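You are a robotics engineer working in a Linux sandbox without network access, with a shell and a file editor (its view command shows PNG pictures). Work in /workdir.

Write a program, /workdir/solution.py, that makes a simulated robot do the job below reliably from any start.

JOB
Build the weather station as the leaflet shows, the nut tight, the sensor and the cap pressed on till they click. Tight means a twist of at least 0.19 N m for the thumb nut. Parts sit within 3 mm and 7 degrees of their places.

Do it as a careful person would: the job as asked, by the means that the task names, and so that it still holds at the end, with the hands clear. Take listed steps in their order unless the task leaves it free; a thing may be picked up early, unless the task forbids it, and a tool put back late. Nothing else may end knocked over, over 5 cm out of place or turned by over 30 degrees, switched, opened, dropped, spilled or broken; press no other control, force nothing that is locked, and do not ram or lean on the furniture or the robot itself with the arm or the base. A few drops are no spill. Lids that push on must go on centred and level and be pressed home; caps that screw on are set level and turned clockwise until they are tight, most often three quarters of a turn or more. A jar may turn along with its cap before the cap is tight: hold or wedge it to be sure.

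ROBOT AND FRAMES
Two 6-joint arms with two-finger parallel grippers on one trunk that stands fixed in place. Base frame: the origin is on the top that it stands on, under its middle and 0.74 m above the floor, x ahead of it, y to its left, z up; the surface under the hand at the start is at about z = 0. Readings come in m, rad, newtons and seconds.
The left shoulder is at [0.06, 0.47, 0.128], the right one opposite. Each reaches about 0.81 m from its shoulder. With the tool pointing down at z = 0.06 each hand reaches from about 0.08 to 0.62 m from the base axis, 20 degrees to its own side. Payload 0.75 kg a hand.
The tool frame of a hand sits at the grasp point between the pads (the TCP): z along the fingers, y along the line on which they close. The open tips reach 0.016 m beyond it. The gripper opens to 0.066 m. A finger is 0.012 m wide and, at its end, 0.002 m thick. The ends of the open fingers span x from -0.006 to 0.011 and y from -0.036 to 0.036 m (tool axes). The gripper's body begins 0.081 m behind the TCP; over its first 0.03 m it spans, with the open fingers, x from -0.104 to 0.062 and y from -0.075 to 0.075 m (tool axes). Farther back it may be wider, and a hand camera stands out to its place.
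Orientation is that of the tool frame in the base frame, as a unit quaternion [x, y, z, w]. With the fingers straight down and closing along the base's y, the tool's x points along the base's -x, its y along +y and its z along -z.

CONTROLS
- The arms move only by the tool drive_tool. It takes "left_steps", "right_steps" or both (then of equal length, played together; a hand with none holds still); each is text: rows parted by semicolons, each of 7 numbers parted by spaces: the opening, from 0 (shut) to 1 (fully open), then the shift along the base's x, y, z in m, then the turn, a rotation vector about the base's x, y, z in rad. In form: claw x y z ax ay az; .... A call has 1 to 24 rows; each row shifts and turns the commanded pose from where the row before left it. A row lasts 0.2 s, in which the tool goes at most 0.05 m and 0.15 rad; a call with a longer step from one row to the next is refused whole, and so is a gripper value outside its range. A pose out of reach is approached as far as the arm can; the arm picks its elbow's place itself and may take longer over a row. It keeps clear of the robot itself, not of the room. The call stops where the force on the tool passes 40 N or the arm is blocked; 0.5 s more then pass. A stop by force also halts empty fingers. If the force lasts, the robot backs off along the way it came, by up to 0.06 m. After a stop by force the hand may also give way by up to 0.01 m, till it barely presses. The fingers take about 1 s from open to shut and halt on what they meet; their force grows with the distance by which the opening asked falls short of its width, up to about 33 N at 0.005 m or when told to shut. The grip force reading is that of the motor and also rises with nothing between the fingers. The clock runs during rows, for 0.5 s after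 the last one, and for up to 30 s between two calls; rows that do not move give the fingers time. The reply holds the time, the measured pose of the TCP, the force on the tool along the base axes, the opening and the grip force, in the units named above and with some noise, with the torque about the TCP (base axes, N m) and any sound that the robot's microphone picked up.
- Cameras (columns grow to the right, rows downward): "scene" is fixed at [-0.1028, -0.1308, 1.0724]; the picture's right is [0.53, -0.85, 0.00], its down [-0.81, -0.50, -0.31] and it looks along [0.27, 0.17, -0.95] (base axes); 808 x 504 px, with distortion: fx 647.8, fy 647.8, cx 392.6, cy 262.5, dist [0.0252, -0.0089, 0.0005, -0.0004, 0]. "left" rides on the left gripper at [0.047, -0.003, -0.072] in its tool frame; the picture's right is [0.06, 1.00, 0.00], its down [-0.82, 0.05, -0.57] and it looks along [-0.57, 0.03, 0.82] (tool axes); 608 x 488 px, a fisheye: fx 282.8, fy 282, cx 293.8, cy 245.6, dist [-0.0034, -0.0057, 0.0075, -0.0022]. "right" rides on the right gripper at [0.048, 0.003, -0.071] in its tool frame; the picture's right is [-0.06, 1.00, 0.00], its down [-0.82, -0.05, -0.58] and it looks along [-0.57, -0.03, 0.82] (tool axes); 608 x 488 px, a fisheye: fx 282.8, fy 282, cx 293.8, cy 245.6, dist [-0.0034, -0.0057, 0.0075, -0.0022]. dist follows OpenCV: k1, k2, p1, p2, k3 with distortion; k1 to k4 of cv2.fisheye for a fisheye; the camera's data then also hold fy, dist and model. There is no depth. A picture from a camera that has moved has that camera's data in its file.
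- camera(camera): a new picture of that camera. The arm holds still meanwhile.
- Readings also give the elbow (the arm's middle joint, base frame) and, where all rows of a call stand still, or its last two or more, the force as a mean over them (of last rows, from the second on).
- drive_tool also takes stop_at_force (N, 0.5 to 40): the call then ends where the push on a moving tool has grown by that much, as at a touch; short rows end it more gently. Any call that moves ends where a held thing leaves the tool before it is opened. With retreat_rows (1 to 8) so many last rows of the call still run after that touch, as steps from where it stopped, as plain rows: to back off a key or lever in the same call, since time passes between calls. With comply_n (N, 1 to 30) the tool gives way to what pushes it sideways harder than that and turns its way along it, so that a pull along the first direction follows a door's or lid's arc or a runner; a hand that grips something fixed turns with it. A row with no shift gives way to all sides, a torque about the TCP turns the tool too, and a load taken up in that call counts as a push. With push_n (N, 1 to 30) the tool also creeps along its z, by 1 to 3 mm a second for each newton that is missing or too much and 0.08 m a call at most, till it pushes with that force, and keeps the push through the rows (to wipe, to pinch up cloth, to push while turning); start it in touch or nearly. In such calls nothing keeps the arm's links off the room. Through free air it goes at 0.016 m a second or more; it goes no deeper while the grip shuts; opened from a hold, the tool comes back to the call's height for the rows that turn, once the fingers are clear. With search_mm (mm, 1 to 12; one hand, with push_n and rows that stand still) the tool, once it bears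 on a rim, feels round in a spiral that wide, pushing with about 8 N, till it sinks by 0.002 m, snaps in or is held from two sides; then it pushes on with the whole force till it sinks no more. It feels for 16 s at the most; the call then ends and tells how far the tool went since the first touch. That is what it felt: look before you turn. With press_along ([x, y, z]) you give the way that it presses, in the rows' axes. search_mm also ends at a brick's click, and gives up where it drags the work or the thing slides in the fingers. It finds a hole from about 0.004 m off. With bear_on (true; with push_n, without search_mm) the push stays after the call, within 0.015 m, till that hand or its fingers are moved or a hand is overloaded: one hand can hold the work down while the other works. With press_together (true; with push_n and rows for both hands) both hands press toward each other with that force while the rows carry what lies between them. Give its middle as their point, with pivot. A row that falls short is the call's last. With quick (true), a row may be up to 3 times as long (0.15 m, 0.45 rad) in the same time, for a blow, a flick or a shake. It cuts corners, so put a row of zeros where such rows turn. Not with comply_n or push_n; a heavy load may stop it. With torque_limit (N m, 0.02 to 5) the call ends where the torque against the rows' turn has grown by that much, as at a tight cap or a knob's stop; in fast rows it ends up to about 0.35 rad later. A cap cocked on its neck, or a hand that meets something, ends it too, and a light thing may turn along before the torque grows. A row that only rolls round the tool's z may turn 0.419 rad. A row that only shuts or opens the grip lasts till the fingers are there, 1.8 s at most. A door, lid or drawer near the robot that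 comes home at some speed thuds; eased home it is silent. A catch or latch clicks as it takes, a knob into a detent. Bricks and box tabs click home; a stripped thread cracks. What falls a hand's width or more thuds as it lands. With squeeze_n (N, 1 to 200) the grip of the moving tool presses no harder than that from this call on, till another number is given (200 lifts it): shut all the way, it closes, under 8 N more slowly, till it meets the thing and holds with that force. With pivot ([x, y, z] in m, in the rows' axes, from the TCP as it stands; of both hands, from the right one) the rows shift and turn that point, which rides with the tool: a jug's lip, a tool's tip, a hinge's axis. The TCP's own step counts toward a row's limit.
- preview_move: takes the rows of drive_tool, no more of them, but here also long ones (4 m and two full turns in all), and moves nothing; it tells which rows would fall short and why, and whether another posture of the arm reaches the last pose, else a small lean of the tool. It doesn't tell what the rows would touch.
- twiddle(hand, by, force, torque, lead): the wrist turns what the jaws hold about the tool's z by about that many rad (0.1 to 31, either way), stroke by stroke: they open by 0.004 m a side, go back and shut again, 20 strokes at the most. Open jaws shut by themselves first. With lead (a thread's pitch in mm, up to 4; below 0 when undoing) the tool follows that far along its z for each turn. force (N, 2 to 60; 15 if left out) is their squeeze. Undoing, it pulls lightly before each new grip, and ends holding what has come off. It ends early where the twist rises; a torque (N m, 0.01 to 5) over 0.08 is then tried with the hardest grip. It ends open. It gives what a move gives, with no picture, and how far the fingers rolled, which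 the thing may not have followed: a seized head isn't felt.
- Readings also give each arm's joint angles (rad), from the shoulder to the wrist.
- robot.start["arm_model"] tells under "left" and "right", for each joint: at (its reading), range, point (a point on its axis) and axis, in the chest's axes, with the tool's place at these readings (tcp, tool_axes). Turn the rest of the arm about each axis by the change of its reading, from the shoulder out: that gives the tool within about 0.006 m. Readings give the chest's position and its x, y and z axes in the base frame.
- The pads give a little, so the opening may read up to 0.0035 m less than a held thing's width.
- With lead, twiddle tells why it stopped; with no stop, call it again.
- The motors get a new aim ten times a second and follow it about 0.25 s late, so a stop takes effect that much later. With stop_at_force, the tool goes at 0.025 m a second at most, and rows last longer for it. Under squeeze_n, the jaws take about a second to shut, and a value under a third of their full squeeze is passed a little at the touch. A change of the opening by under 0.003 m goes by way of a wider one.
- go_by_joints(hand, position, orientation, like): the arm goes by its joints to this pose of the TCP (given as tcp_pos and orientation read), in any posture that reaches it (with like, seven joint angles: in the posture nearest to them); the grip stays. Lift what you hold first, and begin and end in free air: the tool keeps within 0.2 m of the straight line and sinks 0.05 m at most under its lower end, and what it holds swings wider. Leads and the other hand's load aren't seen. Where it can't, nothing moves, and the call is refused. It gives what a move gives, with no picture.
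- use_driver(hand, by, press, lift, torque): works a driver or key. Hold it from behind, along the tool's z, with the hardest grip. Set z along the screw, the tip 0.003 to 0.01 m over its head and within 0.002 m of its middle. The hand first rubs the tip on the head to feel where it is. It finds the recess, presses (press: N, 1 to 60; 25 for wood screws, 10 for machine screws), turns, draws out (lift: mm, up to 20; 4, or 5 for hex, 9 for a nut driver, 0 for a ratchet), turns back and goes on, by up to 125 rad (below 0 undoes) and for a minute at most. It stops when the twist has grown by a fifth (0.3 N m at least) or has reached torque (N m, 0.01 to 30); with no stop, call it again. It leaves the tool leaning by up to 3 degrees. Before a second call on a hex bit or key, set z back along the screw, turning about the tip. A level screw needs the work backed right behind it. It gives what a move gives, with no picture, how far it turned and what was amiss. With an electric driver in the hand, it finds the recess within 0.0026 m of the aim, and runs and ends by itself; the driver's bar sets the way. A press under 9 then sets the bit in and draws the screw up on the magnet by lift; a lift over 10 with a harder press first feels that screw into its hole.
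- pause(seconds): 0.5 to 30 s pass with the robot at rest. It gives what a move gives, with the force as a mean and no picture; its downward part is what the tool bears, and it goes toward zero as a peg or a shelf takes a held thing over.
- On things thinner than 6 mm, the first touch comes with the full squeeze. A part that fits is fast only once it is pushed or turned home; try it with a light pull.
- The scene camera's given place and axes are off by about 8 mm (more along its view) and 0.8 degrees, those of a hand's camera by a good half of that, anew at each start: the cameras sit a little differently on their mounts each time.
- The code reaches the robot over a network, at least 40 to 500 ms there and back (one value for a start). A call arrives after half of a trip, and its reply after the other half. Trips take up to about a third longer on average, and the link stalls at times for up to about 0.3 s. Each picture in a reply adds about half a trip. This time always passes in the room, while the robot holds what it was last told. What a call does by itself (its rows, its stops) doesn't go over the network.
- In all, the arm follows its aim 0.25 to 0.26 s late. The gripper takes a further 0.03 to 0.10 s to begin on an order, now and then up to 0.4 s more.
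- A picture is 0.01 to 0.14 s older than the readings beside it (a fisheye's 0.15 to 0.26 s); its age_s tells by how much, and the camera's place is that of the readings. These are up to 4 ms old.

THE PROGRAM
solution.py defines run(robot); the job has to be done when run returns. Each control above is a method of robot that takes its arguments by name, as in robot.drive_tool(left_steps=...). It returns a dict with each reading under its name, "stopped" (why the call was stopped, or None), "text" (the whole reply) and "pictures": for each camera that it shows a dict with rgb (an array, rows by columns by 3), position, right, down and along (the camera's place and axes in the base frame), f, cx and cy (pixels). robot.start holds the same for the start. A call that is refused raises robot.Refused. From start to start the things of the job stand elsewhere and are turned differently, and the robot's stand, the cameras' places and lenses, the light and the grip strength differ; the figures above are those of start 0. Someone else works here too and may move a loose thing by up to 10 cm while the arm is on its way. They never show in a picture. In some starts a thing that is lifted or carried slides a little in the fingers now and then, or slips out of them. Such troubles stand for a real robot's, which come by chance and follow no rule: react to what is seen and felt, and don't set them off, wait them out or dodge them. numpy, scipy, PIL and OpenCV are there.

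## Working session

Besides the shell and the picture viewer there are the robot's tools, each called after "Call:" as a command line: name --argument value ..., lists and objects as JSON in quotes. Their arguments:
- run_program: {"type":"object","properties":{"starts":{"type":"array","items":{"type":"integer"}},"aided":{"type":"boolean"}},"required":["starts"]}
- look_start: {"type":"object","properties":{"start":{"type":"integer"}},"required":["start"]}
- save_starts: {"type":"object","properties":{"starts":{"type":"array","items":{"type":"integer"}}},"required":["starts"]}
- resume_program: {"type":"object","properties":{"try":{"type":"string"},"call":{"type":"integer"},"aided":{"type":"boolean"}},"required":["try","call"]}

Start 0 reads:
time_s: 0.0
left_tcp_pos: [0.3459, 0.0642, 0.2178]
left_orientation: [0.004, 1.0, 0.007, -0.005]
left_wrist_force: [0.1, 0.0, 0.0]
left_ft_torque: [0.01, -0.02, 0.0]
left_finger_gap: 0.0659
left_grasp_force: 0.1
left_joint angles: [0.956, 0.546, 0.0, 0.81, 0.002, 1.803, 0.949]
left_elbow: [0.179, 0.301, 0.3542]
right_tcp_pos: [0.3509, -0.2256, 0.2203]
right_orientation: [-0.002, 1.0, -0.004, -0.006]
right_wrist_force: [-0.1, 0.7, -0.1]
right_ft_torque: [0.01, -0.04, -0.01]
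right_finger_gap: 0.0659
right_grasp_force: 0.1
right_joint angles: [0.698, 0.079, 0.0, 1.501, 0.002, 1.576, 0.693]
right_elbow: [0.1229, -0.4171, 0.422]
chest position: [-0.0001, -0.0001, 0.1278]
chest axes: [[1.0, -0.0004, 0.0], [0.0004, 1.0, 0.0], [0.0, 0.0, 1.0]]
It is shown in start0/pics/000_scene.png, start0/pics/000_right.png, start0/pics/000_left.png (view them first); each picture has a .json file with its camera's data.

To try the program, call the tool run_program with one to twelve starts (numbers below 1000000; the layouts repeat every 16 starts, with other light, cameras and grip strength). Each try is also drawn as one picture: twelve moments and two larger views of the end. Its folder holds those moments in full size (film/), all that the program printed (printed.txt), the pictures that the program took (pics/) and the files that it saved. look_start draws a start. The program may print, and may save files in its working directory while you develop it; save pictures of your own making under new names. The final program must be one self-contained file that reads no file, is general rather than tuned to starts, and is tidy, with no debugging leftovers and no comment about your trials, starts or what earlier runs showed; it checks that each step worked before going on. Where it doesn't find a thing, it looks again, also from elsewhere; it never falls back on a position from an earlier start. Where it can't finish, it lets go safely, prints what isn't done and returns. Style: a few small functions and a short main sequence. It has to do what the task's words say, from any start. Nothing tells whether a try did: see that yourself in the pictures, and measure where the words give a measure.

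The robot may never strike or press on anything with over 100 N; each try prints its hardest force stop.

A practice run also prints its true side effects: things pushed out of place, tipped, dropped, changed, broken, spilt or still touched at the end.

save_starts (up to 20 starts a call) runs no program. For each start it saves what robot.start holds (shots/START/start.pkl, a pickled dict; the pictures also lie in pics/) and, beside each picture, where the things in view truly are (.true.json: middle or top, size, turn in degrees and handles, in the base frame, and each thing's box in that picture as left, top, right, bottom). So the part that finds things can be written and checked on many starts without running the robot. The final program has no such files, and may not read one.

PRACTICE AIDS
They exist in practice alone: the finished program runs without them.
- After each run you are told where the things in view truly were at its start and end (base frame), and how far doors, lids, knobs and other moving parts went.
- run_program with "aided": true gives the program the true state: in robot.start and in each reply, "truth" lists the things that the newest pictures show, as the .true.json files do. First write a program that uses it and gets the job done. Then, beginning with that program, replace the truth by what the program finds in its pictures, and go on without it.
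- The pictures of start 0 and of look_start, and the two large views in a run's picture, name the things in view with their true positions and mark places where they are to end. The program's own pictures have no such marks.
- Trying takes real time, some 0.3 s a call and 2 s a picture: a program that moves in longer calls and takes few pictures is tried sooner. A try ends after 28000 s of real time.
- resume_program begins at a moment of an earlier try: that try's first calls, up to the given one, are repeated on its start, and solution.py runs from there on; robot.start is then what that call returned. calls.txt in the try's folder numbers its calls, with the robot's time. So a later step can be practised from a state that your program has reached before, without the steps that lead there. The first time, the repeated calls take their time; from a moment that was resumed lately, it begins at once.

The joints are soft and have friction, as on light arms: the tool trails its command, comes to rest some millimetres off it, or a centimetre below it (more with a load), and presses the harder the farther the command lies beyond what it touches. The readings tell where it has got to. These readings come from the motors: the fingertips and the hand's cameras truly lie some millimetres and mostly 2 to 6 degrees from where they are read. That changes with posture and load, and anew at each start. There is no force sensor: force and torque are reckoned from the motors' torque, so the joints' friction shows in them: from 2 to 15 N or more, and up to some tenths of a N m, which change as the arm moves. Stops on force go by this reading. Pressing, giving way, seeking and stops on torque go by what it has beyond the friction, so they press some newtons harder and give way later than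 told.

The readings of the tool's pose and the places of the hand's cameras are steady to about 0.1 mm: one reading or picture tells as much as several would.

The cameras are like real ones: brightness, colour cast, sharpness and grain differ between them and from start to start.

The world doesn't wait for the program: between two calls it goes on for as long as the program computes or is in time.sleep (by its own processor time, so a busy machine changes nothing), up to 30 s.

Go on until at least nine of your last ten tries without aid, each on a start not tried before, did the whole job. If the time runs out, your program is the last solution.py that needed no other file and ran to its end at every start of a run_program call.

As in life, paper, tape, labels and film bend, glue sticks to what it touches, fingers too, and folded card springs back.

```bash
cd /workdir; ls -laR . | head -50; cat start0/pics/*.json; nproc; free -g; python3 -V
```

```text
.:
total 16
drwxr-xr-x  4 agent agent 4096 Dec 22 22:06 .
drwxr-xr-x 22 root  root  4096 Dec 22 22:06 ..
drwxr-xr-x  2 agent agent 4096 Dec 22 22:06 pics
drwxr-xr-x  3 agent agent 4096 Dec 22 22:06 start0

./pics:
total 8
drwxr-xr-x 2 agent agent 4096 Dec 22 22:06 .
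drwxr-xr-x 4 agent agent 4096 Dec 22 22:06 ..

./start0:
total 12
drwxr-xr-x 3 agent agent 4096 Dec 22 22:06 .
drwxr-xr-x 4 agent agent 4096 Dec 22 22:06 ..
drwxr-xr-x 2 agent agent 4096 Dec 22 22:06 pics

./start0/pics:
total 1456
drwxr-xr-x 2 agent agent   4096 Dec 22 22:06 .
drwxr-xr-x 3 agent agent   4096 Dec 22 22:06 ..
-rw-r--r-- 1 agent agent    274 Jan  1  1970 000_left.json
-rw-r--r-- 1 agent agent 448174 Jan  1  1970 000_left.png
-rw-r--r-- 1 agent agent    279 Jan  1  1970 000_right.json
-rw-r--r-- 1 agent agent 409178 Jan  1  1970 000_right.png
-rw-r--r-- 1 agent agent    278 Jan  1  1970 000_scene.json
-rw-r--r-- 1 agent agent 606209 Jan  1  1970 000_scene.png
{"position": [0.2994, 0.0603, 0.2895], "right": [-0.0527, 0.9985, 0.0123], "down": [0.8225, 0.0364, 0.5676], "along": [0.5663, 0.04, -0.8232], "f": 282.8, "cx": 293.8, "cy": 245.6, "fy": 282.0, "dist": [-0.0034, -0.0057, 0.0075, -0.0022], "model": "fisheye", "age_s": 0.218}{"position": [0.3046, -0.2221, 0.2916], "right": [0.0556, 0.9984, -0.0096], "down": [0.8225, -0.0404, 0.5673], "along": [0.5661, -0.0394, -0.8235], "f": 282.8, "cx": 293.8, "cy": 245.6, "fy": 282.0, "dist": [-0.0034, -0.0057, 0.0075, -0.0022], "model": "fisheye", "age_s": 0.162}{"position": [-0.1028, -0.1308, 1.0724], "right": [0.5287, -0.8488, 0.0], "down": [-0.8058, -0.5018, -0.3145], "along": [0.2669, 0.1663, -0.9493], "f": 647.8, "cx": 392.6, "cy": 262.5, "fy": 647.8, "dist": [0.0252, -0.0089, 0.0005, -0.0004, 0], "model": "radial", "age_s": 0.07}2
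               total        used        free      shared  buff/cache   available
Mem:               3           0           3           0           0           3
Swap:              0           0           0
Python 3.13.15
```

View /workdir/start0/pics/000_scene.png

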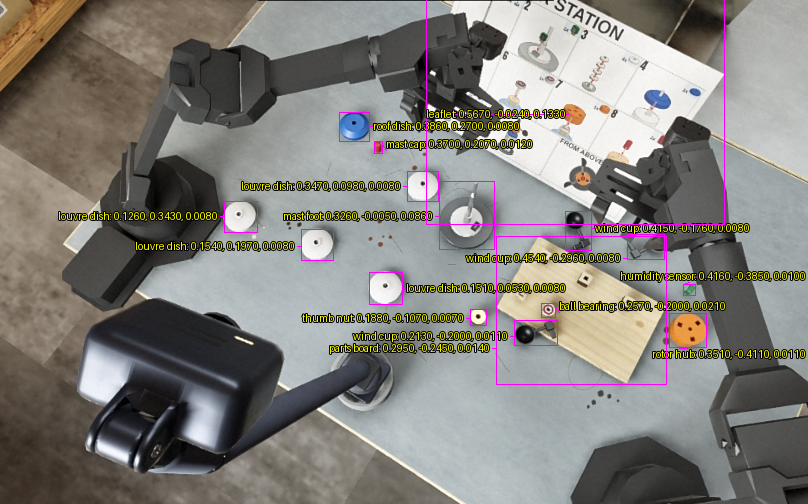

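View /workdir/start0/pics/000_right.png

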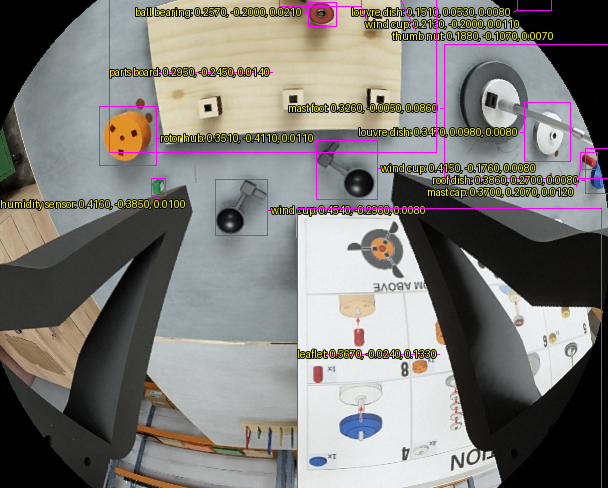

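View /workdir/start0/pics/000_left.png

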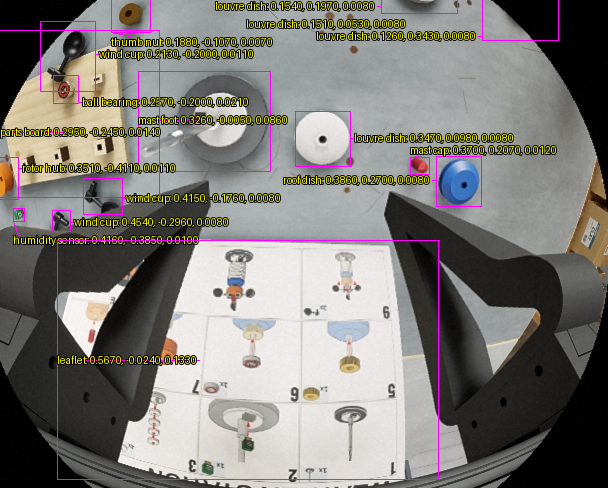

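Call:
save_starts --starts '[0,1,2,3,4,5,6,7,8,9,10,11,12,13,14,15]'

```text
shots/0: start.pkl, pics/000_scene.true.json, pics/000_right.true.json, pics/000_left.true.json
shots/1: start.pkl, pics/000_scene.true.json, pics/000_right.true.json, pics/000_left.true.json
shots/2: start.pkl, pics/000_scene.true.json, pics/000_right.true.json, pics/000_left.true.json
shots/3: start.pkl, pics/000_scene.true.json, pics/000_right.true.json, pics/000_left.true.json
shots/4: start.pkl, pics/000_scene.true.json, pics/000_right.true.json, pics/000_left.true.json
shots/5: start.pkl, pics/000_scene.true.json, pics/000_right.true.json, pics/000_left.true.json
shots/6: start.pkl, pics/000_scene.true.json, pics/000_right.true.json, pics/000_left.true.json
shots/7: start.pkl, pics/000_scene.true.json, pics/000_right.true.json, pics/000_left.true.json
shots/8: start.pkl, pics/000_scene.true.json, pics/000_right.true.json, pics/000_left.true.json
shots/9: start.pkl, pics/000_scene.true.json, pics/000_right.true.json, pics/000_left.true.json
shots/10: start.pkl, pics/000_scene.true.json, pics/000_right.true.json, pics/000_left.true.json
shots/11: start.pkl, pics/000_scene.true.json, pics/000_right.true.json, pics/000_left.true.json
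shots/12: start.pkl, pics/000_scene.true.json, pics/000_right.true.json, pics/000_left.true.json
shots/13: start.pkl, pics/000_scene.true.json, pics/000_right.true.json, pics/000_left.true.json
shots/14: start.pkl, pics/000_scene.true.json, pics/000_right.true.json, pics/000_left.true.json
shots/15: start.pkl, pics/000_scene.true.json, pics/000_right.true.json, pics/000_left.true.json
```

```bash
cd /workdir; ls -la shots/0 shots/0/pics; cat shots/0/pics/000_scene.true.json; echo; python3 -c "
import pickle
d=pickle.load(open('shots/0/start.pkl','rb'))
for k,v in d.items():
    if k=='pictures':
        for c,p in v.items(): print(c,{a:(b if a!='rgb' else b.shape) for a,b in p.items()})
    else: print(k,v)
"; pip list 2>/dev/null
```

```text
shots/0:
total 2952
drwxr-xr-x  3 agent agent    4096 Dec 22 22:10 .
drwxr-xr-x 18 agent agent    4096 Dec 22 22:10 ..
drwxr-xr-x  2 agent agent    4096 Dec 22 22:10 pics
-rw-r--r--  1 agent agent 3006952 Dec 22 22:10 start.pkl

shots/0/pics:
total 1436
drwxr-xr-x 2 agent agent   4096 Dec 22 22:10 .
drwxr-xr-x 3 agent agent   4096 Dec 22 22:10 ..
-rw-r--r-- 1 agent agent    274 Jan  1  1970 000_left.json
-rw-r--r-- 1 agent agent 437143 Jan  1  1970 000_left.png
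-rw-r--r-- 1 agent agent   2730 Jan  1  1970 000_left.true.json
-rw-r--r-- 1 agent agent    279 Jan  1  1970 000_right.json
-rw-r--r-- 1 agent agent 399425 Jan  1  1970 000_right.png
-rw-r--r-- 1 agent agent   2684 Jan  1  1970 000_right.true.json
-rw-r--r-- 1 agent agent    278 Jan  1  1970 000_scene.json
-rw-r--r-- 1 agent agent 597807 Jan  1  1970 000_scene.png
-rw-r--r-- 1 agent agent   2749 Jan  1  1970 000_scene.true.json
{"time_s": 0.0, "things": [{"name": "mast foot", "centre": [0.326, -0.005, 0.086], "size": [0.096, 0.096, 0.172], "yaw": -7.0, "tilt": 0, "foot_top_z": [0.0, 0.172], "box": [439, 181, 494, 249]}, {"name": "louvre dish", "centre": [0.151, 0.053, 0.008], "size": [0.056, 0.056, 0.016], "yaw": -88.0, "tilt": 0, "foot_top_z": [0.0, 0.016], "box": [369, 272, 402, 304]}, {"name": "louvre dish", "centre": [0.347, 0.098, 0.008], "size": [0.056, 0.056, 0.016], "yaw": -177.0, "tilt": 0, "foot_top_z": [0.0, 0.016], "box": [407, 171, 438, 201]}, {"name": "louvre dish", "centre": [0.126, 0.343, 0.008], "size": [0.056, 0.056, 0.016], "yaw": 65.0, "tilt": 0, "foot_top_z": [0.0, 0.016], "box": [224, 201, 257, 232]}, {"name": "louvre dish", "centre": [0.154, 0.197, 0.008], "size": [0.056, 0.056, 0.016], "yaw": -105.0, "tilt": 0, "foot_top_z": [0.0, 0.016], "box": [301, 229, 333, 260]}, {"name": "roof dish", "centre": [0.386, 0.27, 0.008], "size": [0.056, 0.056, 0.016], "yaw": 175.0, "tilt": 0, "foot_top_z": [0.0, 0.016], "box": [339, 112, 369, 141]}, {"name": "ball bearing", "centre": [0.257, -0.2, 0.021], "size": [0.022, 0.022, 0.007], "yaw": -90.0, "tilt": 0, "foot_top_z": [0.017, 0.024], "box": [541, 303, 555, 317]}, {"name": "rotor hub", "centre": [0.351, -0.411, 0.011], "size": [0.052, 0.052, 0.021], "yaw": -23.0, "tilt": 0, "foot_top_z": [0.0, 0.021], "box":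 [669, 313, 706, 347]}, {"name": "wind cup", "centre": [0.415, -0.176, 0.008], "size": [0.066, 0.02, 0.038], "yaw": 55.0, "tilt": 90, "foot_top_z": [-0.008, 0.024], "box": [565, 211, 591, 250]}, {"name": "wind cup", "centre": [0.454, -0.296, 0.008], "size": [0.066, 0.02, 0.038], "yaw": -35.0, "tilt": 90, "foot_top_z": [-0.008, 0.024], "box": [627, 234, 664, 259]}, {"name": "wind cup", "centre": [0.213, -0.2, 0.011], "size": [0.066, 0.02, 0.038], "yaw": 141.0, "tilt": 90, "foot_top_z": [-0.001, 0.024], "box": [514, 320, 557, 345]}, {"name": "humidity sensor", "centre": [0.416, -0.385, 0.01], "size": [0.014, 0.009, 0.02], "yaw": -9.0, "tilt": 0, "foot_top_z": [0.0, 0.02], "box": [683, 284, 695, 295]}, {"name": "thumb nut", "centre": [0.188, -0.107, 0.007], "size": [0.026, 0.026, 0.014], "yaw": -167.0, "tilt": 0, "foot_top_z": [0.0, 0.014], "box": [470, 309, 486, 325]}, {"name": "mast cap", "centre": [0.37, 0.207, 0.012], "size": [0.014, 0.014, 0.024], "yaw": 0.0, "tilt": 0, "foot_top_z": [0.0, 0.024], "box": [374, 141, 382, 153]}, {"name": "parts board", "centre": [0.295, -0.245, 0.014], "size": [0.24, 0.15, 0.027], "yaw": -90.0, "tilt": 0, "foot_top_z": [0.0, 0.027], "box": [496, 236, 666, 384]}, {"name": "leaflet", "centre": [0.567, -0.024, 0.133], "size": [0.42, 0.193, 0.265], "yaw": -92.0, "tilt": 0, "foot_top_z": [0.0, 0.265], "box": [426, -1, 724, 224]}]}
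stopped None
text time_s: 0.0
left_tcp_pos: [0.3459, 0.0642, 0.2178]
left_orientation: [0.004, 1.0, 0.007, -0.005]
left_wrist_force: [0.1, 0.0, 0.0]
left_ft_torque: [0.01, -0.02, 0.0]
left_finger_gap: 0.0659
left_grasp_force: 0.1
left_joint angles: [0.956, 0.546, 0.0, 0.81, 0.002, 1.803, 0.949]
left_elbow: [0.179, 0.301, 0.3542]
right_tcp_pos: [0.3509, -0.2256, 0.2203]
right_orientation: [-0.002, 1.0, -0.004, -0.006]
right_wrist_force: [-0.1, 0.7, -0.1]
right_ft_torque: [0.01, -0.04, -0.01]
right_finger_gap: 0.0659
right_grasp_force: 0.1
right_joint angles: [0.698, 0.079, 0.0, 1.501, 0.002, 1.576, 0.693]
right_elbow: [0.1229, -0.4171, 0.422]
chest position: [-0.0001, -0.0001, 0.1278]
chest axes: [[1.0, -0.0004, 0.0], [0.0004, 1.0, 0.0], [0.0, 0.0, 1.0]]
time_s 0.0
left_tcp_pos [0.3459, 0.0642, 0.2178]
left_orientation [0.004, 1.0, 0.007, -0.005]
left_wrist_force [0.1, 0.0, 0.0]
left_ft_torque [0.01, -0.02, 0.0]
left_finger_gap 0.0659
left_grasp_force 0.1
left_joint angles [0.956, 0.546, 0.0, 0.81, 0.002, 1.803, 0.949]
left_elbow [0.179, 0.301, 0.3542]
right_tcp_pos [0.3509, -0.2256, 0.2203]
right_orientation [-0.002, 1.0, -0.004, -0.006]
right_wrist_force [-0.1, 0.7, -0.1]
right_ft_torque [0.01, -0.04, -0.01]
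right_finger_gap 0.0659
right_grasp_force 0.1
right_joint angles [0.698, 0.079, 0.0, 1.501, 0.002, 1.576, 0.693]
right_elbow [0.1229, -0.4171, 0.422]
chest position [-0.0001, -0.0001, 0.1278]
chest axes [[1.0, -0.0004, 0.0], [0.0004, 1.0, 0.0], [0.0, 0.0, 1.0]]
scene {'position': array([-0.1028, -0.1308,  1.0724]), 'right': array([ 0.5287, -0.8488,  0.    ]), 'down': array([-0.8058, -0.5018, -0.3145]), 'along': array([ 0.2669,  0.1663, -0.9493]), 'f': 647.8, 'cx': 392.6, 'cy': 262.5, 'fy': 647.8, 'dist': array([ 0.0252, -0.0089,  0.0005, -0.0004,  0.    ]), 'model': 'radial', 'age_s': 0.07, 'rgb': (504, 808, 3)}
right {'position': array([ 0.3046, -0.2221,  0.2916]), 'right': array([ 0.0556,  0.9984, -0.0096]), 'down': array([ 0.8225, -0.0404,  0.5673]), 'along': array([ 0.5661, -0.0394, -0.8235]), 'f': 282.8, 'cx': 293.8, 'cy': 245.6, 'fy': 282.0, 'dist': array([-0.0034, -0.0057,  0.0075, -0.0022]), 'model': 'fisheye', 'age_s': 0.162, 'rgb': (488, 608, 3)}
left {'position': array([0.2994, 0.0603, 0.2895]), 'right': array([-0.0527,  0.9985,  0.0123]), 'down': array([0.8225, 0.0364, 0.5676]), 'along': array([ 0.5663,  0.04  , -0.8232]), 'f': 282.8, 'cx': 293.8, 'cy': 245.6, 'fy': 282.0, 'dist': array([-0.0034, -0.0057,  0.0075, -0.0022]), 'model': 'fisheye', 'age_s': 0.218, 'rgb': (488, 608, 3)}
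arm_model {'left': {'at': [0.95627, 0.54594, 0.0, 0.81001, 0.00192, 1.80362, 0.94946], 'range': [[-3.05433, 3.05433], [-1.81514, 1.22173], [0.0, 0.0], [0.03491, 3.10669], [-3.05433, 3.05433], [-1.8326, 2.19911], [-3.05433, 3.05433]], 'point': [[0.06, 0.47, -0.048], [0.06, 0.47, 0.0], [0.06, 0.47, 0.0], [0.1792, 0.3012, 0.2255], [0.2918, 0.1415, 0.2682], [0.3481, 0.0617, 0.2895], [0.3469, 0.0631, 0.1848]], 'axis': [[0.0, 0.0, -1.0], [0.817, 0.5766, 0.0], [0.0, 0.0, 0.0], [0.817, 0.5766, 0.0], [-0.5633, 0.7982, -0.2133], [0.8173, 0.5762, -0.0019], [0.0119, -0.0136, 0.9998]], 'slides': [False, False, False, False, False, False, False], 'tcp': [0.3459, 0.0644, 0.0898], 'tool_axes': [[-0.9999, 0.0064, 0.0112], [0.0066, 0.9999, 0.0135], [-0.0111, 0.0136, -0.9998]]}, 'right': {'at': [0.69831, 0.07784, 0.0, 1.50168, 0.00244, 1.57603, 0.69272], 'range': [[-3.05433, 3.05433], [-1.81514, 1.22173], [0.0, 0.0], [0.03491, 3.10669], [-3.05433, 3.05433], [-1.8326, 2.19911], [-3.05433, 3.05433]], 'point': [[0.06, -0.47, -0.048], [0.06, -0.47, 0.0], [0.06, -0.47, 0.0], [0.1233, -0.4168, 0.2945], [0.2765, -0.2883, 0.2928], [0.3531, -0.224, 0.2919], [0.3518, -0.2247, 0.1872]], 'axis': [[0.0, 0.0, 1.0], [-0.6429, 0.7659, 0.0], [0.0, 0.0, 0.0], [-0.6429, 0.7659, 0.0], [0.7659, 0.6429, -0.0087], [-0.6429, 0.766, 0.0024], [-0.0122, -0.0071, -0.9999]], 'slides': [False, False, False, False, False, False, False], 'tcp': [0.3508, -0.2254, 0.0922], 'tool_axes': [[-0.9999, -0.0046, 0.0114], [-0.0047, 1.0, -0.007], [-0.0114, -0.0071, -0.9999]]}}
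```

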